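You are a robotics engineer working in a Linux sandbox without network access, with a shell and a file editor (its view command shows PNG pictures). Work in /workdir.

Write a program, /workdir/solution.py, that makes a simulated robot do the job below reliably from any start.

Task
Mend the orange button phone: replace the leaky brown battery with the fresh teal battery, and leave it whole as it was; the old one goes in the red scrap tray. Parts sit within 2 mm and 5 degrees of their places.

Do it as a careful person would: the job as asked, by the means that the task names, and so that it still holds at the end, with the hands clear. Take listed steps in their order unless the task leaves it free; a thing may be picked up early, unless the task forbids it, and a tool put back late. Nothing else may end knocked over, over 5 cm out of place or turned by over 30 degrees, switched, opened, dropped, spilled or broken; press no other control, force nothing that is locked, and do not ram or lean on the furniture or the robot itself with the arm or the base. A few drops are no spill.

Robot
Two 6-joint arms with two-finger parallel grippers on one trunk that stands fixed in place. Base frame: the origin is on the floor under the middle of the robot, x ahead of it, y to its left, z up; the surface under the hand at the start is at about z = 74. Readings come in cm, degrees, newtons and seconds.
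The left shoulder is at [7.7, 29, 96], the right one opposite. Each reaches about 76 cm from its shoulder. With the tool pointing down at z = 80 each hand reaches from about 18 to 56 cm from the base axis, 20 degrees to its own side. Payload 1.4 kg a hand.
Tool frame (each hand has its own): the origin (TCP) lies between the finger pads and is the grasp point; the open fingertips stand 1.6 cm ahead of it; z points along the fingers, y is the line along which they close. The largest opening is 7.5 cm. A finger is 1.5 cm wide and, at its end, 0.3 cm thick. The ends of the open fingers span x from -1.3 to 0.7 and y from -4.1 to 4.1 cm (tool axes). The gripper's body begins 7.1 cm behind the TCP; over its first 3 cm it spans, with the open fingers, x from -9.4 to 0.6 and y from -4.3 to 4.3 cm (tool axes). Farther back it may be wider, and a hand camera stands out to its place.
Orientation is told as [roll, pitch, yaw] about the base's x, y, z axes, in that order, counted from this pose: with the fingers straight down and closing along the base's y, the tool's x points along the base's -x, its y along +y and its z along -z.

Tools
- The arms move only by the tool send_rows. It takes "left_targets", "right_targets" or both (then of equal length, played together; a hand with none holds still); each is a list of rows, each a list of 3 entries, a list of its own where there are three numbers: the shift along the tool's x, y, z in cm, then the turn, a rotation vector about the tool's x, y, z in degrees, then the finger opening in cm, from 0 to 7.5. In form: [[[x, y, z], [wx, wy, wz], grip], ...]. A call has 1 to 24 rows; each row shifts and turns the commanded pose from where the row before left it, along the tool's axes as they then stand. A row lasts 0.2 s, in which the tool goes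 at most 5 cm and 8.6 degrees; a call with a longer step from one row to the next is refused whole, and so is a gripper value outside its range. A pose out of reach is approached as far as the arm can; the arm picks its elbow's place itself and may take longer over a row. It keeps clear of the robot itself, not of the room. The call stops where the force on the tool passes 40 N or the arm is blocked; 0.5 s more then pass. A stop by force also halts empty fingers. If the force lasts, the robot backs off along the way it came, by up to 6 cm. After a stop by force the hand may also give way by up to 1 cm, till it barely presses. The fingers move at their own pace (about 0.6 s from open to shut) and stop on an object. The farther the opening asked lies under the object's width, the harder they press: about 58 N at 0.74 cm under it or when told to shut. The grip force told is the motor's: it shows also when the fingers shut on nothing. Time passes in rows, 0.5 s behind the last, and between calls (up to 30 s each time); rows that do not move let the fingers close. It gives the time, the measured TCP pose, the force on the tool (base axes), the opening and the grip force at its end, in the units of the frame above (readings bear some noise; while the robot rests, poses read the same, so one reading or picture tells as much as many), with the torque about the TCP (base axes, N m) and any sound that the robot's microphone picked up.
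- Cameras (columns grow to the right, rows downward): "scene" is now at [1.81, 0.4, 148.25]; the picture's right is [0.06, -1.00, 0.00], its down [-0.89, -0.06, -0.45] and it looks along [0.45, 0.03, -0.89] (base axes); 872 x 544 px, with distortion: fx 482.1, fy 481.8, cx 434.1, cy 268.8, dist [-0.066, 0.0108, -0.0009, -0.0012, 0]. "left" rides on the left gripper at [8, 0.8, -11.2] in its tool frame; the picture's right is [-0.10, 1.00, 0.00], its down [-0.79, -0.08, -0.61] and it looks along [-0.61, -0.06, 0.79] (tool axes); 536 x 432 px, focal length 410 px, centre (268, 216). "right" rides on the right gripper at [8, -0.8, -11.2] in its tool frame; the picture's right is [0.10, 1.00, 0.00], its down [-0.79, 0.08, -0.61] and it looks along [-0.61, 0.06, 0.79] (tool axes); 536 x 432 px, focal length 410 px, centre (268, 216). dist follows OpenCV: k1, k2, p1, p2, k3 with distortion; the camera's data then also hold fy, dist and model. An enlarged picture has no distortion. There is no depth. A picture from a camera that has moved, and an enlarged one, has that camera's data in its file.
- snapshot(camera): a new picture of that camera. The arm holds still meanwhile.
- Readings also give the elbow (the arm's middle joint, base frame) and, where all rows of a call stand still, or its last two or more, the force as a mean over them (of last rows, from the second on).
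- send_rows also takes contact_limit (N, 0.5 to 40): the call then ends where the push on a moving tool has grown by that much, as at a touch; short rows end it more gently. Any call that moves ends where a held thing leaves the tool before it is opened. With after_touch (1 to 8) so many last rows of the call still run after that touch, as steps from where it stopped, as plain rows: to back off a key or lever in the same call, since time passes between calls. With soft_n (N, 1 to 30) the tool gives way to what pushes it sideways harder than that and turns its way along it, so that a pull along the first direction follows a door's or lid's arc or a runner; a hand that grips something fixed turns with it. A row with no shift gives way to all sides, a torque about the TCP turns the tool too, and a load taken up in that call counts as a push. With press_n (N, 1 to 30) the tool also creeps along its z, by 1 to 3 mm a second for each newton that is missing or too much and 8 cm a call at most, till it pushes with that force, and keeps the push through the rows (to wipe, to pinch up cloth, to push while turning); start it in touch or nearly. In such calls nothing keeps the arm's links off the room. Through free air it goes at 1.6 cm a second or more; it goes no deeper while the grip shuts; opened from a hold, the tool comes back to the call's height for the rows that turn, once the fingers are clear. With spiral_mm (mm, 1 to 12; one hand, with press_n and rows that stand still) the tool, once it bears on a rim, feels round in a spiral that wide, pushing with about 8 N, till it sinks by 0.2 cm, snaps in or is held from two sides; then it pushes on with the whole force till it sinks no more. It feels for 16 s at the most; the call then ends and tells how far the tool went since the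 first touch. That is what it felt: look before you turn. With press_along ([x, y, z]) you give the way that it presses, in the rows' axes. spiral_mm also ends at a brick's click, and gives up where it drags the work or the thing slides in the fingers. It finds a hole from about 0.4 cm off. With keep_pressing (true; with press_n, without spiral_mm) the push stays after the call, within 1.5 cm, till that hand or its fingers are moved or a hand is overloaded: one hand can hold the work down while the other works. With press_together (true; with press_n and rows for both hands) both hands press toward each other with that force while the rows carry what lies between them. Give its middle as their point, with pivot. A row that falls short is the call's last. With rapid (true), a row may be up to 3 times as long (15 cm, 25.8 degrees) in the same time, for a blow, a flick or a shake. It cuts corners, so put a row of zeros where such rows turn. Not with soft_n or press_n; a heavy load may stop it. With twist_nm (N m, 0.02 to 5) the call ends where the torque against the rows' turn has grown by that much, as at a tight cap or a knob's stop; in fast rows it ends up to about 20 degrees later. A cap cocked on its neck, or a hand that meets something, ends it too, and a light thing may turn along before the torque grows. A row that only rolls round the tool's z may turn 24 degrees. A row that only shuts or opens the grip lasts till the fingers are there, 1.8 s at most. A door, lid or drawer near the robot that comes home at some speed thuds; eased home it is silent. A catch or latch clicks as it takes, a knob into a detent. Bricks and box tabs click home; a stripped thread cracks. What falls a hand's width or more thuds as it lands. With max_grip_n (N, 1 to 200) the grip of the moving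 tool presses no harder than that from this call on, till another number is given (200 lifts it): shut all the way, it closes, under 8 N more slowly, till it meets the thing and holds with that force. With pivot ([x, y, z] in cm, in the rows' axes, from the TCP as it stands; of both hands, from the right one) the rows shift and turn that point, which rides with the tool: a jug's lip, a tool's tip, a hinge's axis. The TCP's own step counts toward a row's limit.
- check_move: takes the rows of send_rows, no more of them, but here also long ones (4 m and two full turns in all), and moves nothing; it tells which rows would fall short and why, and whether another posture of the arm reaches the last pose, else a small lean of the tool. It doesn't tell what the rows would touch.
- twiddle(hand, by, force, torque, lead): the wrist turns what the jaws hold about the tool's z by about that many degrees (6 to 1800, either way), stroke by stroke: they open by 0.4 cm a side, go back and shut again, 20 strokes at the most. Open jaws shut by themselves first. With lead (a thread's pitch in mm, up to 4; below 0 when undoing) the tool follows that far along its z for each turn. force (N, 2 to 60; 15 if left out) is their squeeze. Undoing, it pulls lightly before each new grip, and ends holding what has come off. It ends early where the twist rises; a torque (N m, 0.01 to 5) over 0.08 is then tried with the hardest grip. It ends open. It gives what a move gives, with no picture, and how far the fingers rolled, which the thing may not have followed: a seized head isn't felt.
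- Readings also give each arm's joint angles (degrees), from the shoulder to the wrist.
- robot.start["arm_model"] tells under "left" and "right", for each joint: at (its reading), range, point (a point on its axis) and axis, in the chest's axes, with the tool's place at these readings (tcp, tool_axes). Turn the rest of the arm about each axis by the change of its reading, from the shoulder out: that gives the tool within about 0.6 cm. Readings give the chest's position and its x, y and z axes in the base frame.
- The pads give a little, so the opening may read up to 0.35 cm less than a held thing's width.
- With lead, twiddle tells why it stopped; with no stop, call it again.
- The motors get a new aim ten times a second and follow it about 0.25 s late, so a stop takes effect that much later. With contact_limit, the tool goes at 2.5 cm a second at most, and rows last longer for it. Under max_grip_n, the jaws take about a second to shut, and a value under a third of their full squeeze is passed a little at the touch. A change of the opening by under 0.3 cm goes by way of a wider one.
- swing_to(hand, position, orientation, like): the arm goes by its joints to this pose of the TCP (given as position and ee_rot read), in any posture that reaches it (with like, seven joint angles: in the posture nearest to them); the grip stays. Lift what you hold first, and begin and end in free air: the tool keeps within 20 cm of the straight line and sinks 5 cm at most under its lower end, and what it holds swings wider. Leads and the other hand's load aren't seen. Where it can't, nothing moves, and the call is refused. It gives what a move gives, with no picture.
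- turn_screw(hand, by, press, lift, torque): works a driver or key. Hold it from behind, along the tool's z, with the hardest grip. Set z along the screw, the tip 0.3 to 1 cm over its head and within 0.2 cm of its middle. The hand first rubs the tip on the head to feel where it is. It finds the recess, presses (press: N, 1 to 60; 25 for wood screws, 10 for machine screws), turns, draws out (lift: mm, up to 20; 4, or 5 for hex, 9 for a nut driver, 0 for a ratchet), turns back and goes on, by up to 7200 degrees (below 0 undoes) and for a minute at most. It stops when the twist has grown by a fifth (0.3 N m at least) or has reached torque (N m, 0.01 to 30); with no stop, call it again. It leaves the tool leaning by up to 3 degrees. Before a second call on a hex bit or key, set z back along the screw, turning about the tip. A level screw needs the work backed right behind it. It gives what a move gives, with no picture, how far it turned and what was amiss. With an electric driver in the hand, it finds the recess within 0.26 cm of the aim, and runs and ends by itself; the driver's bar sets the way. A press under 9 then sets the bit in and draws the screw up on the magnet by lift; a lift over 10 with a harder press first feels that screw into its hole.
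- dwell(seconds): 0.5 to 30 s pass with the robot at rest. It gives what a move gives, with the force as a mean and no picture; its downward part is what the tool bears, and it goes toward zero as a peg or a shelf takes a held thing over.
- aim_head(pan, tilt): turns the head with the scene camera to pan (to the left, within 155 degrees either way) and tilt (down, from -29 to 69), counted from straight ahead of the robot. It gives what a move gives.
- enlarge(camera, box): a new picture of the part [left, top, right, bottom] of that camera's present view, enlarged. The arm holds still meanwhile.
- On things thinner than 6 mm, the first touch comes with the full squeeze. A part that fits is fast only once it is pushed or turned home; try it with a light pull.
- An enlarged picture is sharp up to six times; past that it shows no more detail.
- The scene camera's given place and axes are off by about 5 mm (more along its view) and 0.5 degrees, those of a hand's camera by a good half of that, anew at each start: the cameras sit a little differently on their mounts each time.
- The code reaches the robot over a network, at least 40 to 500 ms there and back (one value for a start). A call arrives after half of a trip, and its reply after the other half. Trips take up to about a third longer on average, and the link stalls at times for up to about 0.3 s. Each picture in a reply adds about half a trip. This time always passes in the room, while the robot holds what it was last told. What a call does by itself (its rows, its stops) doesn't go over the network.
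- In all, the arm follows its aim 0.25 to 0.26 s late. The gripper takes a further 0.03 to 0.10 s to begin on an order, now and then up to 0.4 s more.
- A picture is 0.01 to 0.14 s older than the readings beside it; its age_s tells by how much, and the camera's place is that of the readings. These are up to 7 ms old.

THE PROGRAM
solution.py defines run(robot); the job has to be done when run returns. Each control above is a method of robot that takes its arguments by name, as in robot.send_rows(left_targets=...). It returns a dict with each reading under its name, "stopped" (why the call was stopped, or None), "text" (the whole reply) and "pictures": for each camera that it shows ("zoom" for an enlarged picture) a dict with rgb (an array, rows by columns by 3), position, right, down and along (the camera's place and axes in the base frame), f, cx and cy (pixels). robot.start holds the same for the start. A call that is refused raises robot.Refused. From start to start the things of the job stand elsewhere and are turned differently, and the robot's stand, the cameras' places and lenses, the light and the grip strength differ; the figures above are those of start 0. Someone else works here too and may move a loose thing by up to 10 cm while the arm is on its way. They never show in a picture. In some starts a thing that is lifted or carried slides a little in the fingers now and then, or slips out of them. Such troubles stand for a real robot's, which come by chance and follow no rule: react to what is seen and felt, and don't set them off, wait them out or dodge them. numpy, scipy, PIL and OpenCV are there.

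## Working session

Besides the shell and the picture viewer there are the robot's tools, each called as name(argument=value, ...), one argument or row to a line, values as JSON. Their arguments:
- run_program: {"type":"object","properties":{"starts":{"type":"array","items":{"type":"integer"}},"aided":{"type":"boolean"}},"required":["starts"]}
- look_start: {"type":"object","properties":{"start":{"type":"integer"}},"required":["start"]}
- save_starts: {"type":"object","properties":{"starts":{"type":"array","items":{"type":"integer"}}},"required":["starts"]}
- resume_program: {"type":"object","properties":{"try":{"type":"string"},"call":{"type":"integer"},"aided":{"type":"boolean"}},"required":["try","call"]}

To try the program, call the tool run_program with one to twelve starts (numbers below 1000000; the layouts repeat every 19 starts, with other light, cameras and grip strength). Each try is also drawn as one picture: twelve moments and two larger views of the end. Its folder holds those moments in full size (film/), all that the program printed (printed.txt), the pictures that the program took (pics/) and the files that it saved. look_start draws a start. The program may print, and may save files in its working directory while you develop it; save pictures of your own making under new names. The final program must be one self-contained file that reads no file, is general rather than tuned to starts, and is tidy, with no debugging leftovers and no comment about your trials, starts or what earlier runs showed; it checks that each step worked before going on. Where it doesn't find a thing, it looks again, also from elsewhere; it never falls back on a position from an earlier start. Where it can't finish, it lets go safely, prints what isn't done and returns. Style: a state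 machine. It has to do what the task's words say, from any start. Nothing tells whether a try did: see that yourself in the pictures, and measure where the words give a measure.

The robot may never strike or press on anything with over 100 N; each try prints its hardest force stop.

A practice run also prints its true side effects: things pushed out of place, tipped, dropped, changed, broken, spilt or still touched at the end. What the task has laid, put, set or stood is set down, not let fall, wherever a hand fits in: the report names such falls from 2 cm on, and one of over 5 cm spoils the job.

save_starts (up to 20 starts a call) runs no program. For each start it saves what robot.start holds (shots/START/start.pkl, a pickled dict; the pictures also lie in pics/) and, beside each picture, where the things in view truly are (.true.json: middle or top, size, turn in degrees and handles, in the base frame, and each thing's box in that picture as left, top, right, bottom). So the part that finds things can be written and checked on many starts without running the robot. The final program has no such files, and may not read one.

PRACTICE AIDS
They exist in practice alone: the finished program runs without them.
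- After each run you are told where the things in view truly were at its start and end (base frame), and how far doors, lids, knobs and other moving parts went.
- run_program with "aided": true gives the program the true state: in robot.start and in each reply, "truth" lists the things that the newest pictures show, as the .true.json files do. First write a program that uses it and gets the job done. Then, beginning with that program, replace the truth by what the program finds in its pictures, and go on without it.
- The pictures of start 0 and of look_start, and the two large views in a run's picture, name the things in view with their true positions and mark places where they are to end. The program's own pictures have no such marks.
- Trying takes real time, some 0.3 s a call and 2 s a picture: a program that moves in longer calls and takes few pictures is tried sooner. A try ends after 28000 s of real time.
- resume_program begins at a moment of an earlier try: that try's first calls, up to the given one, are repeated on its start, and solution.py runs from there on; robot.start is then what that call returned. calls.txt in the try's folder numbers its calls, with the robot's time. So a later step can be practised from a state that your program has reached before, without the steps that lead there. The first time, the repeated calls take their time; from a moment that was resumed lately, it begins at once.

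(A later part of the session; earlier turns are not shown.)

```bash
cd /workdir; cat src/a_vision.py
```

```text
"""Mend the orange phone: cover off, old battery into the scrap tray, fresh battery in, cover on.

Units are cm, degrees and N; poses are 4 x 4 matrices. A thing's frame lies in the middle of its top face, with x
toward the phone's head and z up. The head camera finds things roughly. Each hand then measures them with its own
camera and moves relative to what it sees, so the errors of the arm's readings cancel.
"""
import re
from collections import Counter, namedtuple
from contextlib import suppress
from enum import Enum
from functools import partial
from itertools import chain, islice, product

import cv2
import numpy as np
from numpy.linalg import inv, norm
from scipy.ndimage import gaussian_filter1d
from scipy.spatial.transform import Rotation
from scipy.stats import theilslopes

TABLE = 74.0
# The stretch of table that is searched, and how near to the robot a hand can still get at a thing.
BENCH_MIDDLE, BENCH_HALF, NEAREST = 44, (26, 46), 22.5
LEAFLET_LEAN = 30


class Trouble(Exception):
    """A step did not work out."""


class Blocked(Trouble):
    """The fingers have come down on something."""


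# ---------------------------------------------------------------- poses

def frame(axes=np.eye(3), origin=(0, 0, 0)):
    pose = np.eye(4)
    pose[:3, :3], pose[:3, 3] = axes, origin
    return pose


def shift(x=0.0, y=0.0, z=0.0):
    return frame(origin=(x, y, z))


def turn(x=0.0, y=0.0, z=0.0):
    return frame(Rotation.from_rotvec([x, y, z], degrees=True).as_matrix())


def to_six(pose):
    """The pose as a shift and a rotation vector."""
    return np.r_[pose[:3, 3], Rotation.from_matrix(pose[:3, :3]).as_rotvec(degrees=True)]


def from_six(six):
    return shift(*six[:3]) @ turn(*six[3:])


def place(pose, points):
    return np.asarray(points) @ pose[:3, :3].T + pose[:3, 3]


def heading(pose):
    return np.degrees(np.arctan2(pose[1, 0], pose[0, 0]))


def lean(pose):
    return np.degrees(np.arccos(min(pose[2, 2], 1)))


def offset(pose, goal):
    """How far a pose is shifted and turned from its goal, in the axes that both are given in."""
    return np.r_[pose[:3, 3] - goal[:3, 3], to_six(pose @ inv(goal))[3:]]


def displaced(pose, by):
    """The pose with this offset added."""
    return frame(turn(*by[3:])[:3, :3] @ pose[:3, :3], pose[:3, 3] + by[:3])


def apart(one, other):
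    """The level distance between two poses."""
    return norm(one[:2, 3] - other[:2, 3])


FAR_AWAY = shift(200)


# ---------------------------------------------------------------- pictures

class View:
    """A picture with its camera's pose and a mask of what the robot itself hides."""

    def __init__(self, picture, pose=None):
        axes = np.array([picture["right"], picture["down"], picture["along"]]).T
        self.pose = frame(Rotation.from_matrix(axes).as_matrix(), picture["position"]) if pose is None else pose
        self.rgb = picture["rgb"].astype(np.float32)
        self.focal = picture["f"]
        self.centre = np.array([picture["cx"], picture["cy"]]) - 0.5
        self.radial = picture["dist"][:2] if "dist" in picture else (0, 0)
        self.hidden = np.zeros(self.rgb.shape[:2], np.uint8)

    def project(self, points):
        local = place(inv(self.pose), points)
        ray = local[..., :2] / np.maximum(local[..., 2:], 0.5)
        r2 = np.minimum((ray ** 2).sum(-1, keepdims=True), 2)
        return self.centre + self.focal * ray * (1 + self.radial[0] * r2 + self.radial[1] * r2 ** 2)

    def sample(self, pixels):
        return cv2.remap(self.rgb, pixels.astype(np.float32), None, cv2.INTER_LINEAR, borderMode=cv2.BORDER_REPLICATE)

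    def shows(self, pixels):
        height, width = self.hidden.shape
        column, row = np.moveaxis(np.round(pixels).astype(int), -1, 0)
        inside = (column >= 4) & (row >= 4) & (column < width - 4) & (row < height - 4)
        return inside & (self.hidden[row.clip(0, height - 1), column.clip(0, width - 1)] == 0)

    def hide(self, points):
        """Mask the convex hull of these points."""
        hull = cv2.convexHull(np.round(self.project(points)).astype(np.int32))
        cv2.fillConvexPoly(self.hidden, hull, 1)
        cv2.polylines(self.hidden, [hull], True, 1, 5)

    def hide_balls(self, balls):
        """Mask balls given as rows of x, y, z and radius."""
        depths = place(inv(self.pose), balls[:, :3])[:, 2]
        for pixel, depth, radius in zip(self.project(balls[:, :3]), depths, balls[:, 3]):
            if depth > radius:
                cv2.circle(self.hidden, np.round(pixel).astype(int).tolist(), int(self.focal * radius / depth), 1, -1)

    def from_above(self, plane, half_x, half_y, cell):
        """A grid on this plane: its points, the colour masks there and where it is in sight."""
        x, y = np.meshgrid(np.arange(-half_x, half_x, cell), np.arange(-half_y, half_y, cell), indexing="ij")
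        points = place(plane, np.stack([x, y, 0 * x], -1))
        pixels = self.project(points)
        return points, colours(self.sample(pixels), self.rgb[::8, ::8]), self.shows(pixels)

    def share(self, colour, plane, half_x, half_y):
        """The share of this colour in the visible part of a rectangle."""
        _, masks, seen = self.from_above(plane, half_x, half_y, 0.1)
        return masks[colour][seen].sum() / max(seen.sum(), 30)


def tints(rgb):
    """Red over green, green over blue, and brightness."""
    level = np.log(rgb + 12)
    return level[..., 0] - level[..., 1], level[..., 1] - level[..., 2], rgb.max(-1)


def table_like(warm, yellow, bright):
    return (abs(warm - 0.11) < 0.2) & (abs(yellow - 0.2) < 0.2) & (bright > 60)


def colours(rgb, whole):
    """Colour masks. Brown and white are much like the table, so they are judged against it in the whole picture."""
    warm, yellow, bright = tints(rgb)
    around = np.stack(tints(whole), -1).reshape(-1, 3)
    table = np.vstack([around[table_like(*around.T) & (around[:, 1] > 0.09) & (around[:, 2] > 90)], [[0.1, 0.2, 170]] * 20])
    warmer, yellower, brighter = np.moveaxis(np.stack([warm, yellow, bright], -1) - np.median(table, 0), -1, 0)
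    return {
        "orange": (warm > 0.3 + 0.25 * yellow) & (yellow > 0.3),
        "red": (warm > 0.5) & (yellow < 0.28),
        "teal": (warm < -0.22) & (yellow > -0.1),
        "dark": (abs(warm) < 0.3) & (abs(yellow) < 0.2) & (bright < 90),
        "table": table_like(warm, yellow, bright),
        "brown": (abs(warmer - 0.17) < 0.13) & (abs(yellower - 0.17) < 0.22) & (brighter < -12),
        "white": (abs(warmer + 0.05) < 0.15) & (abs(yellower + 0.22) < 0.14) & (brighter > -60),
    }


# ---------------------------------------------------------------- edge models

# What sets the left side of an edge off from its right side. LINE is a thin dark line.
WARM, BROWN, ORANGE, GREEN, DARK, BRIGHT, LINE = range(7)


def contrast(rgb, kind):
    red, green, blue = np.moveaxis(np.log(rgb + 12), -1, 0)
    if kind in (WARM, BROWN):
        return (1 if kind == WARM else 2) * (red - blue)
    if kind == ORANGE:
        return 1.4 * (green - blue) + 0.7 * (red - green)
    if kind == GREEN:
        return 2 * (green - blue) + 0.7 * (green - red)
    return (2 if kind == BRIGHT else -2) * np.log(rgb.sum(-1) + 36)


def line(start, end, kind, step=0.15, trim=0.1):
    """Edge samples, one a row: point, direction, kind."""
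    start, length = np.array(start, float), norm(np.subtract(end, start))
    along = (end - start) / length
    spots = np.linspace(trim, length - trim, max(2, int(length / step)))[:, None]
    return np.c_[start + spots * along, np.tile([*along, kind], (len(spots), 1))]


def arc(x, y, z, radius, first, last, kind, step=0.12):
    count = int(np.radians(last - first) * radius / step)
    angle = np.radians(first + (last - first) * (np.arange(count) + 0.5) / count)
    cos, sin, one = np.cos(angle), np.sin(angle), np.ones(count)
    return np.c_[x + radius * cos, y + radius * sin, z * one, -sin, cos, 0 * one, kind * one]


def label(x0, x1, y0, y1, z, kind):
    corners = [(x0, y0, z), (x1, y0, z), (x1, y1, z), (x0, y1, z)]
    return np.vstack([line(corners[i - 1], corners[i], kind, 0.1, 0.06) for i in range(4)])


def outline(x0, x1, half, r0, r1, kind, z=0.0):
    """A rectangle whose corners at x0 and x1 are rounded by r0 and r1."""
    edges = [line((x0 + r0, -half, z), (x1 - r1, -half, z), kind), line((x1, r1 - half, z), (x1, half - r1, z), kind),
             line((x1 - r1, half, z), (x0 + r0, half, z), kind), line((x0, half - r0, z), (x0, r0 - half, z), kind)]
    corners = ((x1 - r1, r1 - half, r1, -90), (x1 - r1, half - r1, r1, 0),
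               (x0 + r0, half - r0, r0, 90), (x0 + r0, r0 - half, r0, 180))
    return np.vstack(edges + [arc(x, y, z, r, first, first + 90, kind, 0.08) for x, y, r, first in corners if r])


def facing(edges, eye):
    """How squarely the wall under each edge faces the eye."""
    sight = eye - edges[:, :3]
    return (edges[:, 4] * sight[:, 0] - edges[:, 3] * sight[:, 1]) / norm(sight, axis=1)


def silhouette(edges, eye, depth):
    """The outline of a slab with this top: walls that face the eye show their lower edge."""
    edges = edges.copy()
    edges[facing(edges, eye) > 0, 2] -= depth
    return edges


LENS = arc(4.32, 0, 0, 0.65, 0, 360, DARK)
SEAM = line((2.0, -2.3, 0), (2.0, 2.3, 0), LINE)
RIBS = np.vstack([line((x, -1, 0), (x, 1, 0), DARK) for x in (-2.98, -2.67, -2.36)])


def closed_phone_edges(eye):
    return np.vstack([silhouette(outline(-5.6, 5.6, 2.4, 0.7, 0.7, ORANGE), eye, 0.77), SEAM, LENS])


def open_phone_edges(eye):
    head = outline(2.03, 5.6, 2.4, 0, 0.7, ORANGE)
    head = head[(head[:, 4] > -0.999) | (facing(head, eye) < 0)]
    upper, lower = (outline(-5.58, 5.6, 2.3, 0.7, 0.7, DARK, z) for z in (-0.72, -1.42))
    body = np.vstack([upper[facing(upper, eye) < -0.03], lower[facing(lower, eye) > 0.2]])
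    return np.vstack([silhouette(head, eye, 0.77), LENS, label(1.4, 1.8, -1.5, -0.3, -0.17, WARM), body[body[:, 0] < 1]])


def cover_edges(eye):
    return silhouette(outline(-3.8, 3.8, 2.4, 0.7, 0, ORANGE), eye, 0.77)


def battery_edges(wrapper, barcode, eye):
    """Walls that face the eye are left out: their lower edge is lost in shadow or in the bay."""
    edges = outline(-2.65, 2.27, 1.7, 0, 0, wrapper)
    edges = edges[np.where(edges[:, 4] > 0.999, edges[:, 1] > -0.2, facing(edges, eye) < 0.03)]
    return np.vstack([edges, label(2.28, 2.65, -1.51, -0.3, 0, WARM), label(-2.185, -1.444, -1.377, 0.33, 0, barcode)])


def finger_edges(opening):
    corners = np.array([[0.5, 0, 1.5], [0.5, 0.281, 1.61], [0.53, 0.748, -1.18], [0.57, 2.337, -5.1],
                        [-0.77, -0.024, 1.4], [-3.865, 0.128, -2.1]]) + [0, opening / 2, 0]
    stretches = ((1, 0, 0.05, 0.08), (2, 1, 0.13, 0.25), (3, 2, 0.2, 0.3), (4, 5, 0.3, 0.3))
    mirrored = corners * [1, -1, 1]
    return np.vstack([line(corners[a], corners[b], DARK, step, trim) for a, b, step, trim in stretches]
                     + [line(mirrored[b], mirrored[a], DARK, step, trim) for a, b, step, trim in stretches])


# top: usual height over the table; patches: stretches of the top face as (colour, from x, to x);
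# models: what its edges look like from a given eye, one for each kind of ground.
Thing = namedtuple("Thing", "name size top patches models")
CLOSED = Thing("closed phone", (11.2, 4.8, 1.5), 2.1, (("orange", -5.6, 5.6),), (closed_phone_edges,))
OPEN = Thing("open phone", (11.2, 4.8, 1.5), 2.1, (("orange", 2.0, 5.6), ("dark", -5.6, -4.2)), (open_phone_edges,))
COVER = Thing("cover", (7.6, 4.8, 0.77), 1.0, (("orange", -3.8, 3.8),), (cover_edges,))
OLD = Thing("old battery", (5.3, 3.4, 0.55), 1.3, (("brown", -2.6, 2.6),),
            (partial(battery_edges, GREEN, BRIGHT), partial(battery_edges, BROWN, BRIGHT)))
FRESH = Thing("fresh battery", (5.3, 3.4, 0.55), 1.3, (("teal", -2.6, 2.6),), (partial(battery_edges, GREEN, WARM),))
TRAY = Thing("scrap tray", (15.0, 12.0, 3.0), 1.5, (("red", -7.5, 7.5),), ())
PARTS = (OLD, FRESH, COVER)

# Where the parts belong, in the phone's frame.
BAY = shift(-1.44, 0, -0.23)
BACK = shift(-1.8, 0, 0)


def corners_of(thing, pose):
    length, width, height = thing.size
    return place(pose, list(product((-length / 2, length / 2), (-width / 2, width / 2), (0, -height))))


# ---------------------------------------------------------------- finding things

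Sighting = namedtuple("Sighting", "pose quality")
NEAR, MID, WIDE = (6, 3, 2), (14, 10, 6, 3, 2), (30, 20, 12, 6, 3, 2)
UNSURE, TRACKED = (2, 2, 1, 4, 4, 6), (0.5, 0.5, 0.2, 0.8, 0.8, 2)
HELD, SLIPPED = (0.2, 0.1, 0.15, 0.7, 1.5, 0.7), (1, 0.1, 0.5, 1.5, 10, 1.5)
POOR, FAIR, GOOD, SURE = 0.6, 0.7, 0.8, 0.93


def trace(view, edges, pose, reach):
    """Seek each edge sample across its edge, within reach pixels.

    Gives the pixels found, the normals, which samples are in sight and which of them have met an edge.
    """
    pixels = view.project(place(pose, edges[:, :3]))
    along = view.project(place(pose, edges[:, :3] + 0.01 * edges[:, 3:6])) - pixels
    along /= norm(along, axis=1, keepdims=True) + 1e-12
    normals = np.c_[-along[:, 1], along[:, 0]]
    offsets = np.arange(-reach - 3, reach + 3.01, 0.5)
    grid = pixels[:, None] + offsets[None, :, None] * normals[:, None]
    profile = sum(view.sample(grid + side * along[:, None]) for side in (-1.5, 0, 1.5)) / 3
    value = np.zeros(profile.shape[:2])
    for kind in np.unique(edges[:, 6]):
        value[edges[:, 6] == kind] = contrast(profile[edges[:, 6] == kind], kind)
    is_line = edges[:, 6] == LINE
    ridge, step = value[:, 6:-6] - np.maximum(value[:, 1:-11], value[:, 11:-1]), value[:, 3:-9] - value[:, 9:-3]
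    response = gaussian_filter1d(np.where(is_line[:, None], ridge, step), 1, axis=1) * view.shows(grid[:, 6:-6])
    best = np.argmax(response * (1 - 0.4 * (offsets[6:-6] / reach) ** 2), 1)
    index = np.arange(len(edges))

    window = profile[index[:, None], best[:, None] + np.arange(13)]
    ramp = np.einsum("nkc,nc->nk", window, window[:, :2].mean(1) - window[:, -2:].mean(1))
    slope = np.clip(ramp[:, :-1] - ramp[:, 1:], 0, None) ** 2 + 1e-9
    light = window.sum(2)
    dip = np.clip(np.minimum(light[:, :2].mean(1), light[:, -2:].mean(1))[:, None] - light, 0, None) ** 2 + 1e-9
    fine = np.where(is_line, dip @ (np.arange(13) - 6) / dip.sum(1), slope @ (np.arange(12) - 5.5) / slope.sum(1))
    seen = view.shows(pixels)
    found = pixels + (offsets[6 + best] + 0.5 * fine)[:, None] * normals
    return found, normals, seen, seen & (response[index, best] > 0.15)


def fit(view, model, guess, reaches, doubt):
    """Fit an edge model to the view. doubt is how far the guess may be off along and about its own axes."""
    pose = guess
    for reach in reaches:
        stiffness = (reach / np.array(doubt, float)) ** 2
        edges = model(place(inv(pose), view.pose[:3, 3]))
        found, normals, seen, met = trace(view, edges, pose, reach)

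        def misses(trial):
            return ((view.project(place(trial, edges[:, :3])) - found) * normals).sum(1)

        for round_ in range(4):
            miss = misses(pose)
            slopes = np.stack([(misses(pose @ nudge) - miss) / 1e-3 for nudge in NUDGES], 1)
            weights = met / (1 + (miss / max(0.5, 0.5 * reach * 0.6 ** round_)) ** 2)
            normal = slopes.T @ (weights[:, None] * slopes) + np.diag(stiffness)
            pull = slopes.T @ (weights * miss) + stiffness * to_six(inv(guess) @ pose)
            pose = pose @ from_six(-np.linalg.solve(normal, pull))
    return Sighting(pose, (met & (abs(misses(pose)) < 1)).sum() / max(seen.sum(), 60))


NUDGES = [from_six(1e-3 * axis) for axis in np.eye(6)]


def best_of(sightings):
    """The best sighting; a convincing one ends the search."""
    best = Sighting(None, 0.0)
    for sighting in sightings:
        best = max(best, sighting, key=lambda each: each.quality)
        if best.quality > SURE:
            break
    return best


def follow(view, thing, last, doubt):
    """Fit the thing near its last pose, seeking farther only if needed."""
    return best_of(fit(view, model, last, reaches, doubt) for reaches in (MID, NEAR, WIDE) for model in thing.models)


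def improve(view, thing, sighting):
    """A partial fit may cling to a wrong edge: try it with either end swung aside, shifted, or leaning on something."""
    end = 0.35 * thing.size[0]
    swings = [shift(x) @ turn(z=angle) @ shift(-x) for x in (end, -end) for angle in (5, -5)]
    shifts = [shift(0.6), shift(-0.6), shift(y=0.6), shift(y=-0.6)]
    leans = [turn(x, y) for x, y in product((0, 12, -12, 26, -26), (0, 12, -12))]
    rounds = [(swings + shifts, MID, 0), (leans, WIDE, 0.04), (leans[:9], MID, 0.04)]
    for changes, reaches, gain in rounds if thing in PARTS else rounds[:1]:
        if 0.15 < sighting.quality < SURE:
            other = best_of(fit(view, model, sighting.pose @ change, reaches, UNSURE)
                            for change in changes for model in thing.models)
            sighting = other if other.quality > sighting.quality + gain else sighting
    return sighting


def spot(view, thing, centre, half_x, half_y, least=0.45, cell=0.25):
    """Match the thing's colour patches in a top view. Yields level poses, the likeliest first."""
    points, masks, seen = view.from_above(shift(*centre), half_x, half_y, cell)
    votes = {colour: np.where(seen, 2.0 * masks[colour] - 1, 0).astype(np.float32) for colour, _, _ in thing.patches}
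    radius = int((norm(thing.size[:2]) / 2 + 1.5) / cell)
    x, y = np.mgrid[-radius:radius + 1, -radius:radius + 1] * cell
    angles = np.arange(-90, 90 if len(thing.patches) == 1 else 270, 5)
    scores = np.zeros((len(angles), *seen.shape), np.float32)
    for score, angle in zip(scores, np.radians(angles)):
        along, across = x * np.cos(angle) + y * np.sin(angle), y * np.cos(angle) - x * np.sin(angle)
        for colour, x0, x1 in thing.patches:
            outside = np.maximum(np.maximum(x0 - along, along - x1), abs(across) - thing.size[1] / 2)
            inner, ring = outside < 0, (outside > 0.1) & (outside < 1.1)
            kernel = (inner / inner.sum() - ring / ring.sum()) / (2 * len(thing.patches))
            score += cv2.filter2D(votes[colour], -1, kernel.astype(np.float32), borderType=cv2.BORDER_CONSTANT)
    while scores.max() >= least:
        k, i, j = np.unravel_index(scores.argmax(), scores.shape)
        yield Sighting(shift(*points[i, j]) @ turn(z=angles[k]), float(scores[k, i, j]))
        scores[:, norm(points - points[i, j], axis=2) < thing.size[1]] = 0


def find_leaflet(view, cell=0.5):
    """A frame on the white leaflet, which leans back from its foot; its x points away behind the sheet."""
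    points, masks, seen = view.from_above(shift(BENCH_MIDDLE + 10, 0, TABLE), *BENCH_HALF, cell)
    _, labels, stats, _ = cv2.connectedComponentsWithStats(cv2.medianBlur(np.uint8(masks["white"] & seen), 3))
    areas = np.r_[0, stats[1:, cv2.CC_STAT_AREA]] * cell ** 2
    if areas.max() < 100:
        return FAR_AWAY
    sheet = labels == areas.argmax()
    foot = points[sheet.argmax(0), np.arange(sheet.shape[1])][sheet.any(0)]
    slope, x = theilslopes(foot[:, 0], foot[:, 1], method="joint")[:2]
    return shift(x, 0, TABLE) @ turn(z=-np.degrees(np.arctan(slope))) @ turn(y=LEAFLET_LEAN)


def free_places(view, near, cell=0.5):
    """Points of bare table for a part, clear of the leaflet. Near and roomy ones come first."""
    points, masks, seen = view.from_above(shift(BENCH_MIDDLE, 0, TABLE), *BENCH_HALF, cell)
    bare, white = (cv2.medianBlur(np.uint8(masks[colour] & seen), size) for colour, size in (("table", 3), ("white", 7)))
    room = cv2.distanceTransform(np.pad(bare, 1), cv2.DIST_L2, 5)[1:-1, 1:-1] * cell
    free = (room > 5.2) & (cv2.distanceTransform(1 - white, cv2.DIST_L2, 5) * cell > 13)
    points, room = points[::2, ::2][free[::2, ::2]], room[::2, ::2][free[::2, ::2]]
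    return points[np.argsort(norm(points[:, :2] - near[:2, 3], axis=1) + 5 * np.maximum(7 - room, 0))]


def likeness(view, thing, sighting):
    """The cover's outline is much the same both ways round, so the ribs at its lower end count as well."""
    return sighting.quality + (0.2 * trace(view, RIBS, sighting.pose, 6)[3].mean() if thing is COVER else 0)


def recognise(view, thing, rough):
    """Fit the thing's edges around a rough pose, either way round."""
    tries = list(product((0, -0.4, 0.4, -0.8, 0.8), (MID, WIDE), thing.models))
    ways = [best_of(fit(view, model, rough @ turn(z=way) @ shift(x), reaches, UNSURE) for x, reaches, model in tries)
            for way in (0, 180)]
    return max((improve(view, thing, way) for way in ways), key=partial(likeness, view, thing))


def search(view, thing, centre, radius, most=4):
    """Yields sightings of the thing around this point."""
    for rough in islice(spot(view, thing, centre, radius, radius, least=0.25), most):
        yield recognise(view, thing, rough.pose) if thing.models else rough


def has_colour(view, thing, pose):
    colour, first, last = thing.patches[0]
    return view.share(colour, pose @ shift((first + last) / 2), (last - first) / 2, thing.size[1] / 2) > 0.2


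def holds_old_battery(view, tray, cell=0.2):
    """Whether there is a brown patch inside the tray's red outline."""
    _, masks, seen = view.from_above(tray, 11, 11, cell)
    outlines, _ = cv2.findContours(cv2.medianBlur(np.uint8(masks["red"] & seen), 3), cv2.RETR_EXTERNAL, cv2.CHAIN_APPROX_SIMPLE)
    if not outlines:
        return False
    inside = cv2.fillConvexPoly(np.zeros(seen.shape, np.uint8), cv2.convexHull(max(outlines, key=cv2.contourArea)), 1)
    return (cv2.erode(inside, np.ones((7, 7))) & masks["brown"] & seen).sum() * cell ** 2 > 3
```

```bash
cd /workdir; cat src/b_robot.py
```

```text
# ---------------------------------------------------------------- the robot

DOWN = frame(np.diag([-1.0, 1.0, -1.0]))
HOVER = 5.0
# An upward force beyond the joints' friction.
TOUCH = 6.0

# Tool axes. Balls are x, y, z, radius; a finger's y counts outward from its pad.
FINGER_BALLS = np.array([[0, 0.2, 1.1, 0.55], [-0.4, 0.3, 0, 0.9], [-0.5, 0.7, -1.8, 1.1], [-2.2, 0.5, -1.6, 0.9],
                         [-0.7, 1.1, -3.8, 1.3], [-3.8, 0.9, -3.4, 1.1], [-0.8, 1.2, -6, 1.5], [-3.4, 1.2, -6, 1.5],
                         [-5.8, 1.2, -5.6, 1.5], [-7.6, 1.2, -6.8, 1.5]])
BODY_BALLS = np.array([[x, y, -8.6, 2.0] for x in (-1, -4.4, -7.8) for y in (-2.9, 0, 2.9)]
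                      + [[-4.4, 0, z, 3.5] for z in (-11, -14, -17)]
                      + [[2, 0, -11, 1.3], [5, 0, -12.5, 1.5], [8.7, 0, -12, 2.2]])
FINGER_HULLS = np.array([[[0.55, 0, 1.7], [0.55, 0.35, 1.7], [-0.6, -0.05, 1.7], [0.55, 0.85, -1.1], [0.55, 0, -1.1], [-3.1, 0, -1.1]],
                         [[0.55, 0.85, -1.1], [0.55, 0, -1.1], [-3.1, 0, -1.1], [0.6, 2.5, -5.2], [0.6, 2.5, -7], [-8, 0, -6.5]]])
BODY_HULL = np.array(list(product((-9.4, 0.5), (-6, 6), (-6.15, -8))))
# The plate that the arms stand on: its front edge, and its lower and upper face.
STAND_FRONT, STAND_LOW, STAND_HIGH = 15.2, 79.0, 85.3
# How far each joint's command must lead before the joint overcomes its friction, in degrees.
SLACK = np.array([0.11, 0.29, 0.12, 0.1, 0.14, 0.13])


def astride(depth, pitch=0.0):
    """The tool's pose in a part's frame, with the fingertips this deep beside it and the wrist pitched back."""
    return shift(z=-depth) @ turn(y=-pitch) @ DOWN @ shift(-0.1 - min(pitch / 30, 0.45), 0, -1.6)


def has_moved(before, after):
    error = offset(after, before)
    return norm(error[:2]) > 3 or abs(error[5]) > 20


def still(thing, before, after):
    """The newer pose, provided that the thing lies about where it did."""
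    if has_moved(before, after):
        raise Trouble(f"the {thing.name} has moved")
    return after


def gap(balls, others):
    return (norm(balls[:, None, :3] - others[None, :, :3], axis=2) - balls[:, None, 3] - others[None, :, 3]).min()


# ease is 1 for a well bent elbow. A nearly straight one is unsteady, and a folded one stiff.
Posture = namedtuple("Posture", "balls ease")


class Arm:
    """The arm's kinematics and bulk."""

    def __init__(self, model, chest):
        self.moving = [i for i, axis in enumerate(model["axis"]) if np.any(axis)]
        self.start, self.limits, axes, points = (np.array(model[key])[self.moving] for key in ("at", "range", "axis", "point"))
        self.axes = axes @ chest[:3, :3].T / norm(axes, axis=1, keepdims=True)
        self.points = place(chest, points)
        self.tool = chest @ frame(Rotation.from_matrix(np.transpose(model["tool_axes"])).as_matrix(), model["tcp"])
        self.neighbour = None  # the other arm's balls when it is parked
        self.leaflet = FAR_AWAY

    def forward(self, joints):
        """The tool's pose, the joints' places, and the tool's shift and turn for a degree of each joint."""
        link, points, axes = np.eye(4), [], []
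        turns = Rotation.from_rotvec(self.axes * (joints - self.start)[:, None], degrees=True).as_matrix()
        for rotation, point, axis in zip(turns, self.points, self.axes):
            link = link @ frame(rotation, point - rotation @ point)
            points.append(place(link, point))
            axes.append(link[:3, :3] @ axis)
        pose = link @ self.tool
        return pose, np.array(points), np.c_[np.radians(np.cross(axes, pose[:3, 3] - points)), axes].T

    def solve(self, goal):
        """Joint angles for this pose, clear of their limits and of a stretched elbow, or None."""
        joints, (low, high) = self.start, self.limits.T
        for _ in range(25):
            pose, _, slopes = self.forward(joints)
            error = offset(goal, pose)
            if abs(error).max() < 0.01:
                return joints if min(*(joints - low), *(high - joints)) > 6 and joints[2] > 32 else None
            step = np.linalg.solve(slopes.T @ slopes + 1e-4 * np.eye(6), slopes.T @ error)
            joints = np.clip(joints + step * min(1, 25 / abs(step).max()), low, high)
        return None

    def balls(self, joints, opening):
        """Balls that enclose the hand and the forearm."""
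        pose, points, _ = self.forward(joints)
        finger = FINGER_BALLS + [0, opening / 2, 0, 0]
        hand = np.vstack([finger, finger * [1, -1, 1, 1], BODY_BALLS])
        hand[:, :3] = place(pose, hand[:, :3])
        elbow, wrist, base = points[2], points[3], place(pose, [-4.4, 0, -16.6])
        motor = base + 6 * (points[4] - base) / norm(points[4] - base)
        forearm = [[*(wrist + share * (elbow - wrist)), 4.2] for share in np.linspace(0.2, 1, 5)]
        return np.vstack([hand, [*motor, 3.9], [*(motor + wrist) / 2, 4], [*wrist, 4.8], forearm])

    def before_leaflet(self, balls):
        return -(place(inv(self.leaflet), balls[:, :3])[:, 0] + balls[:, 3]).max()

    def posture(self, goal, opening):
        """The arm at this pose, or None where that is out of reach or too near the robot's stand or the leaflet."""
        joints = self.solve(goal)
        if joints is None:
            return None
        balls = self.balls(joints, opening)
        x, _, z, radius = balls.T
        to_stand = np.hypot(np.maximum(x - STAND_FRONT, 0), z - z.clip(STAND_LOW, STAND_HIGH)) - radius
        if to_stand.min() < 0.7 or self.before_leaflet(balls) < 2:
            return None
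        return Posture(balls, np.interp(joints[2], (30, 65, 130, 170), (0, 1, 1, 0.3)))

    def ease(self, goal):
        """How well the arm works at this pose and above it, clear of the parked one: from 0 (not at all) to 1."""
        if abs(heading(goal @ DOWN)) > 100:
            return 0
        least = 1
        for height in (0, HOVER):
            posture = self.posture(shift(z=height) @ goal, 5)
            if posture is None or gap(posture.balls, self.neighbour) < 2:
                return 0
            least = min(least, posture.ease)
        return least


class Link:
    """Calls the robot. Keeps its newest readings and what was last heard of the cover's catch."""

    def __init__(self, robot):
        self.robot, self.readings, self.catch = robot, robot.start, None

    def act(self, control, **arguments):
        try:
            self.readings = getattr(self.robot, control)(**arguments)
        except self.robot.Refused as refusal:
            raise Trouble(f"the robot refused a move: {refusal}") from refusal
        heard = " ".join(text for text in self.readings["text"].splitlines() if text.startswith("heard"))
        self.catch = [self.catch, *re.findall("snap|pop", heard)][-1]
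        return self.readings

    def picture(self, camera, box=None):
        if box is None:
            return self.robot.snapshot(camera=camera)["pictures"][camera]
        return self.robot.enlarge(camera=camera, box=[float(edge) for edge in box])["pictures"]["zoom"]


class Hand:
    """One arm with its gripper and camera. part is what it holds, and hold that part's pose in the tool's frame."""

    def __init__(self, link, name):
        self.link, self.name, self.side = link, name, 1 if name == "left" else -1
        start = link.readings
        self.arm = Arm(start["arm_model"][name], frame(np.transpose(start["chest axes"]), start["chest position"]))
        self.rest = shift(24, 34 * self.side, TABLE + 23) @ turn(z=20 * self.side) @ DOWN
        self.asked_opening, self.part, self.hold, self.mount, self.other = 7.5, None, np.eye(4), None, None
        self.slack, self.way_out = np.zeros(6), None

    def pair_with(self, other):
        self.other, self.arm.neighbour = other, other.arm.posture(other.rest, 7.5).balls

    @property
    def pose(self):
        readings = self.link.readings
        axes = Rotation.from_euler("xyz", readings[f"{self.name}_ee_rot"], degrees=True).as_matrix()
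        return frame(axes, readings[f"{self.name}_position"]) @ DOWN

    @property
    def opening(self):
        return self.link.readings[f"{self.name}_width"]

    @property
    def upthrust(self):
        return self.link.readings[f"{self.name}_ft_force"][2]

    @property
    def grip_depth(self):
        """How far the fingertips reach below the top of the held part."""
        return -place(inv(self.hold), [[0.55, 0, 1.6], [-0.3, 0, 1.6]])[:, 2].min()

    @property
    def joints(self):
        return np.array(self.link.readings[f"{self.name}_joint angles"])[self.arm.moving]

    @property
    def balls(self):
        return self.arm.balls(self.joints, self.opening)

    # Moving

    def send(self, steps, **options):
        """Play steps of (shift, turn)."""
        rows = [[list(map(float, step[:3])), list(map(float, step[3:])), self.asked_opening] for step in steps]
        reply = self.link.act("send_rows", **{f"{self.name}_targets": rows}, **options)
        if self.part and self.opening < self.part.size[1] - 0.8:
            lost, self.part = self.part, None
            raise Trouble(f"the {lost.name} left the fingers")
        if reply["stopped"]:
            raise Trouble(f"the {self.name} arm was stopped: {reply['stopped']}")

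    def move(self, goal, pace=2.5, rests=0):
        """One straight move from the read pose to the goal, plus the slack of the joints that turn back."""
        slopes = self.arm.forward(self.joints)[2]
        turns = np.linalg.lstsq(slopes, offset(goal, self.pose), rcond=None)[0]
        before, self.slack = self.slack, np.where(abs(turns) > 0.03, np.sign(turns) * SLACK, self.slack)
        way = to_six(inv(self.pose) @ displaced(goal, slopes @ (self.slack - before)))
        count = int(max(norm(way[:3]) / pace, norm(way[3:]) / 7)) + 1
        steps = [np.r_[turn(*way[3:] * i / count)[:3, :3].T @ way[:3], way[3:]] / count for i in range(count)]
        steps += [np.zeros(6)] * rests
        for first in range(0, len(steps), 24):
            self.send(steps[first:first + 24])

    def relax(self):
        """Take back the slack, which the joints would slowly creep through."""
        lead, self.slack = self.arm.forward(self.joints)[2] @ self.slack, np.zeros(6)
        self.send([to_six(inv(self.pose) @ displaced(self.pose, -lead))])

    def nudge(self, goal):
        """A slow, fine move. Small errors are corrected only in part, which keeps the arm from hunting."""
        error = offset(goal, self.pose)
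        self.move(displaced(self.pose, error * np.where(abs(error) < 0.25, 0.7, 1)), 0.7, rests=2)

    def go(self, goal, pace=2.5, within=1.0):
        """Move till the soft arm has arrived."""
        for _ in range(4):
            self.move(goal, pace)
            error = to_six(inv(self.pose) @ goal)
            if norm(error[:3]) < within and norm(error[3:]) < 4:
                return
        raise Trouble(f"the {self.name} arm did not get to its goal")

    def rise(self, height, pace=1.0):
        self.go(shift(z=height) @ self.pose, pace, within=0.7)

    def jaws(self, opening, rows=2, **options):
        self.asked_opening = float(opening)
        self.send(np.zeros((rows, 6)), **options)

    def press(self, force, down, rows=12, slide=(0, 0, 0), **options):
        """Push along a direction of the base frame, and slide so far meanwhile."""
        down, slide = np.array([down / norm(down), slide]) @ self.pose[:3, :3]
        self.send([np.r_[slide / rows, 0, 0, 0]] * rows, press_n=force, press_along=down.tolist(), **options)

    def lift_off(self):
        """Take back any push, which the soft arm has stored in its command, and rise just clear."""
        start = self.pose[2, 3]
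        for _ in range(10):
            self.move(shift(z=1) @ self.pose, 0.4)
            if self.pose[2, 3] > start + 0.8:
                return
        raise Trouble(f"the {self.name} hand does not come free")

    def park(self):
        if self.way_out is not None:
            way_out, self.way_out = self.way_out, None
            self.lift_off()
            self.go(way_out, 1.0)
        if norm(self.pose[:3, 3] - self.rest[:3, 3]) > 3:
            if self.pose[2, 3] < TABLE + 7:
                self.rise(TABLE + 8.5 - self.pose[2, 3])
            self.go(self.rest, 3.5, within=2)

    # Seeing

    def calibrate(self):
        """Find where the camera sits on the gripper from its own open fingers, which need a bright ground."""
        for x, y, opening in ((0, 0, 7.5), (9, 5, 5.0), (9, -12, 7.5), (16, -4, 5.0)):
            self.asked_opening = opening
            self.go(shift(x, y * self.side) @ self.rest, 3.5, within=2)
            self.jaws(opening)
            view = View(self.link.picture(self.name))
            view.pose = inv(self.pose) @ view.pose
            fingers = fit(view, lambda eye: finger_edges(self.opening), np.eye(4), (50, *WIDE), (1, 1, 1, 0.3, 0.3, 0.3))
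            if fingers.quality > GOOD:
                self.mount = inv(fingers.pose) @ view.pose
                return
        raise Trouble(f"the {self.name} camera does not show its fingers clearly")

    def look(self):
        """A view with the robot and the held part masked. It also notes how the part now sits in the fingers."""
        pose = self.pose
        view = View(self.link.picture(self.name), pose @ self.mount)
        view.hide(place(pose, BODY_HULL))
        for hull, side in product(FINGER_HULLS, (1, -1)):
            view.hide(place(pose, (hull + [0, self.opening / 2, 0]) * [1, side, 1]))
        view.hide_balls(self.other.balls)
        if self.part:
            held = follow(view, self.part, pose @ self.hold, HELD)
            if held.quality < FAIR:
                slips = (pose @ turn(y=angle) @ self.hold @ shift(x)
                         for angle, x in product((0, 12, -12, 25, -25, 45, -45), (0, 0.6, -0.6)))
                slipped = best_of(fit(view, model, slip, WIDE, SLIPPED) for slip in slips for model in self.part.models)
                held = slipped if slipped.quality > held.quality + 0.08 else held
            if held.quality < POOR:
                raise Trouble(f"the {self.part.name} is not seen properly in the fingers")
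            self.hold = inv(pose) @ held.pose
            view.hide(corners_of(self.part, pose @ self.hold))
        return view

    def seek(self, thing, guess, view=None):
        """Find a thing around where it was last seen."""
        view = view or self.look()
        near = improve(view, thing, follow(view, thing, guess, UNSURE))
        found = best_of(chain([near], search(view, thing, guess[:3, 3], 14)))
        if found.quality < GOOD:
            raise Trouble(f"the {self.name} hand does not see the {thing.name}")
        return found.pose

    def track(self, thing, last, view=None):
        """The thing's pose now. While the other hand grips the phone it may hide it, but also keeps it in place."""
        view = view or self.look()
        found = follow(view, thing, last, TRACKED)
        if found.quality > FAIR:
            return found.pose
        return last if self.other.part else self.seek(thing, last, view)

    # Moving by sight

    def hover(self, thing, guess, spot_on_it):
        """Go over a thing and give its pose as this hand sees it."""
        self.go(shift(z=HOVER) @ guess @ spot_on_it, within=1.5)
        return self.seek(thing, guess)

    def align(self, thing, pose, spot_on_it, tolerance):
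        """Bring the tool to a pose in the thing's frame, within a tolerance along each of that frame's axes."""
        for _ in range(10):
            self.nudge(pose @ spot_on_it)
            if self.upthrust > TOUCH:
                self.lift_off()
                raise Blocked(f"something is in the fingers' way at the {thing.name}")
            pose = still(thing, pose, self.track(thing, pose))
            error = offset(inv(pose) @ self.pose, spot_on_it)
            if np.all(abs(error[:3]) < tolerance) and norm(error[3:]) < 2:
                return pose
        if np.all(abs(error[:3]) < 2 * np.array(tolerance)):
            return pose
        raise Trouble(f"the {self.name} hand does not settle at the {thing.name}")

    def straddle(self, part, thing, pose, grip):
        """Bring the open fingers down on both sides of a part. The pose and the grip are those of the thing seen."""
        self.asked_opening = part.size[1] + (1.0 if part is COVER else 0.7)
        pose = self.align(thing, pose, shift(z=1.1) @ grip, (0.35, 0.17, 0.3))
        pose = self.align(thing, pose, grip, (0.3, 0.25, 0.1))
        self.relax()
        return pose

    def draw(self, part, pose, grip, way):
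        """Draw a part along under the shut fingertips."""
        self.jaws(0, 3, max_grip_n=20)
        pose = self.align(part, pose, shift(z=0.8) @ grip, (0.3, 0.3, 0.3))
        self.press(3, -pose[:3, 2], 7)
        self.press(3, -pose[:3, 2], 16, slide=pose[:3, :3] @ way)
        self.lift_off()

    def clasp(self, part, pose, force):
        """Close on the part, which centres it between the fingers."""
        self.jaws(0, 6, max_grip_n=force)
        if abs(self.opening - part.size[1]) > 0.4:
            raise Trouble(f"the fingers closed to {self.opening:.1f} cm, not on the {part.name}")
        seen = inv(self.pose) @ pose
        self.part, self.hold = part, shift(y=-seen[1, 3]) @ seen
        self.look()

    def release(self):
        """Open wider than the phone, so that the fingers cannot take hold of it."""
        self.part = None
        self.jaws(OPEN.size[1] + 1, 4)

    def carry(self, goal, height):
        """Take the held part to above the goal, with its underside at this height."""
        for over, pace in ((self.pose @ self.hold, 0.6), (goal, 1.5)):
            lift = height - corners_of(self.part, over)[:, 2].min()
            self.go(shift(z=lift) @ over @ inv(self.hold), pace, within=0.5)
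            self.look()

    def seat(self, phone, home, rim, play, landed):
        """Lower the held part by sight into the phone, from the height rim on within this play of its home.

        It is done at the height landed. Where the part comes down on an edge, it is lifted and lined up anew, once.
        """
        stalled, last_height, lifted = 0, np.inf, False
        for _ in range(30):
            phone = still(OPEN, phone, self.track(OPEN, phone))
            error = offset(inv(phone) @ self.pose @ self.hold, home)
            height, tilt = error[2], abs(error[3:]).max()
            inside = np.all(abs(error[:2]) < 2 * np.array(play)) and tilt < 4
            on_line = np.all(abs(error[:2]) < np.add(play, 0.3 * max(height - rim - 0.2, 0))) and tilt < 1.5
            sinking = on_line or inside and height < rim - 0.2
            stalled = stalled + 1 if sinking and last_height - 0.05 < height < rim + 0.2 else 0
            stuck, last_height = stalled > 2 or self.upthrust > TOUCH, height
            if inside and height < (landed + 0.15 if stalled > 1 or stuck else landed) or self.link.catch == "snap":
                return phone
            if stuck and lifted:
                break
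            if stuck:
                self.lift_off()
                lifted = True
            else:
                target = min(height - 0.35, rim + 0.3) if sinking else rim + 0.3
                self.nudge(phone @ shift(z=target) @ home @ inv(self.hold))
        self.lift_off()
        raise Trouble(f"the {self.part.name} does not go into its place")

    def lower(self):
        """Lower the held part till it rests: it then pushes back, or the soft arm no longer follows its command."""
        stalled = 0
        with suppress(Trouble):
            for _ in range(20):
                before = self.pose[2, 3]
                self.move(shift(z=-0.5) @ self.pose, 0.4)
                stalled = stalled + 1 if before - self.pose[2, 3] < 0.17 else 0
                if stalled == 3 or self.upthrust > TOUCH:
                    break
            self.move(shift(z=0.3 * max(stalled, 0.6)) @ self.pose, 0.4)

    def set_down(self):
        self.lower()
        pose = self.pose @ self.hold
        self.release()
        self.rise(HOVER)
        return pose


class Head:
    """The scene camera."""

    def __init__(self, link, hands):
        self.link, self.hands = link, hands

    def aim(self, pan, tilt):
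        self.link.act("aim_head", pan=pan, tilt=tilt)

    def look(self, box=None):
        view = View(self.link.picture("scene", box))
        for hand in self.hands:
            view.hide_balls(hand.balls)
        return view

    def find(self, thing, view, hints=()):
        """The thing's pose or None. Hints and colour suggest places; the edges in a close view must agree."""
        from_leaflet = inv(self.hands[0].arm.leaflet)
        suggested = (each for each in spot(view, thing, (BENCH_MIDDLE, 0, TABLE + thing.top), *BENCH_HALF)
                     if each.pose[0, 3] > NEAREST and (from_leaflet @ each.pose)[0, 3] < 0)
        if not thing.models:
            return next((each.pose for each in suggested if each.quality > 0.55), None)
        size = np.array(view.hidden.shape[::-1])
        for rough in [*hints, *(each.pose for each in islice(suggested, 8))]:
            corner = np.clip(view.project(rough[:3, 3]) - size / 10, 0, size * 4 / 5)
            close = self.look([*corner, *(corner + size / 5)])
            pose, quality = best_of(chain([recognise(close, thing, rough)], search(close, thing, rough[:3, 3], 8, 1)))
            if quality > FAIR and lean(pose) < 45 and abs(pose[2, 3] - rough[2, 3]) < 3.5 and has_colour(close, thing, pose):
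                eye, sight = close.pose[:3, 3], pose[:3, 3] - close.pose[:3, 3]
                axes = pose if thing in PARTS and lean(pose) > 10 else turn(z=heading(pose))
                return frame(axes[:3, :3], eye + sight * (rough[2, 3] - eye[2]) / sight[2])
        return None
```

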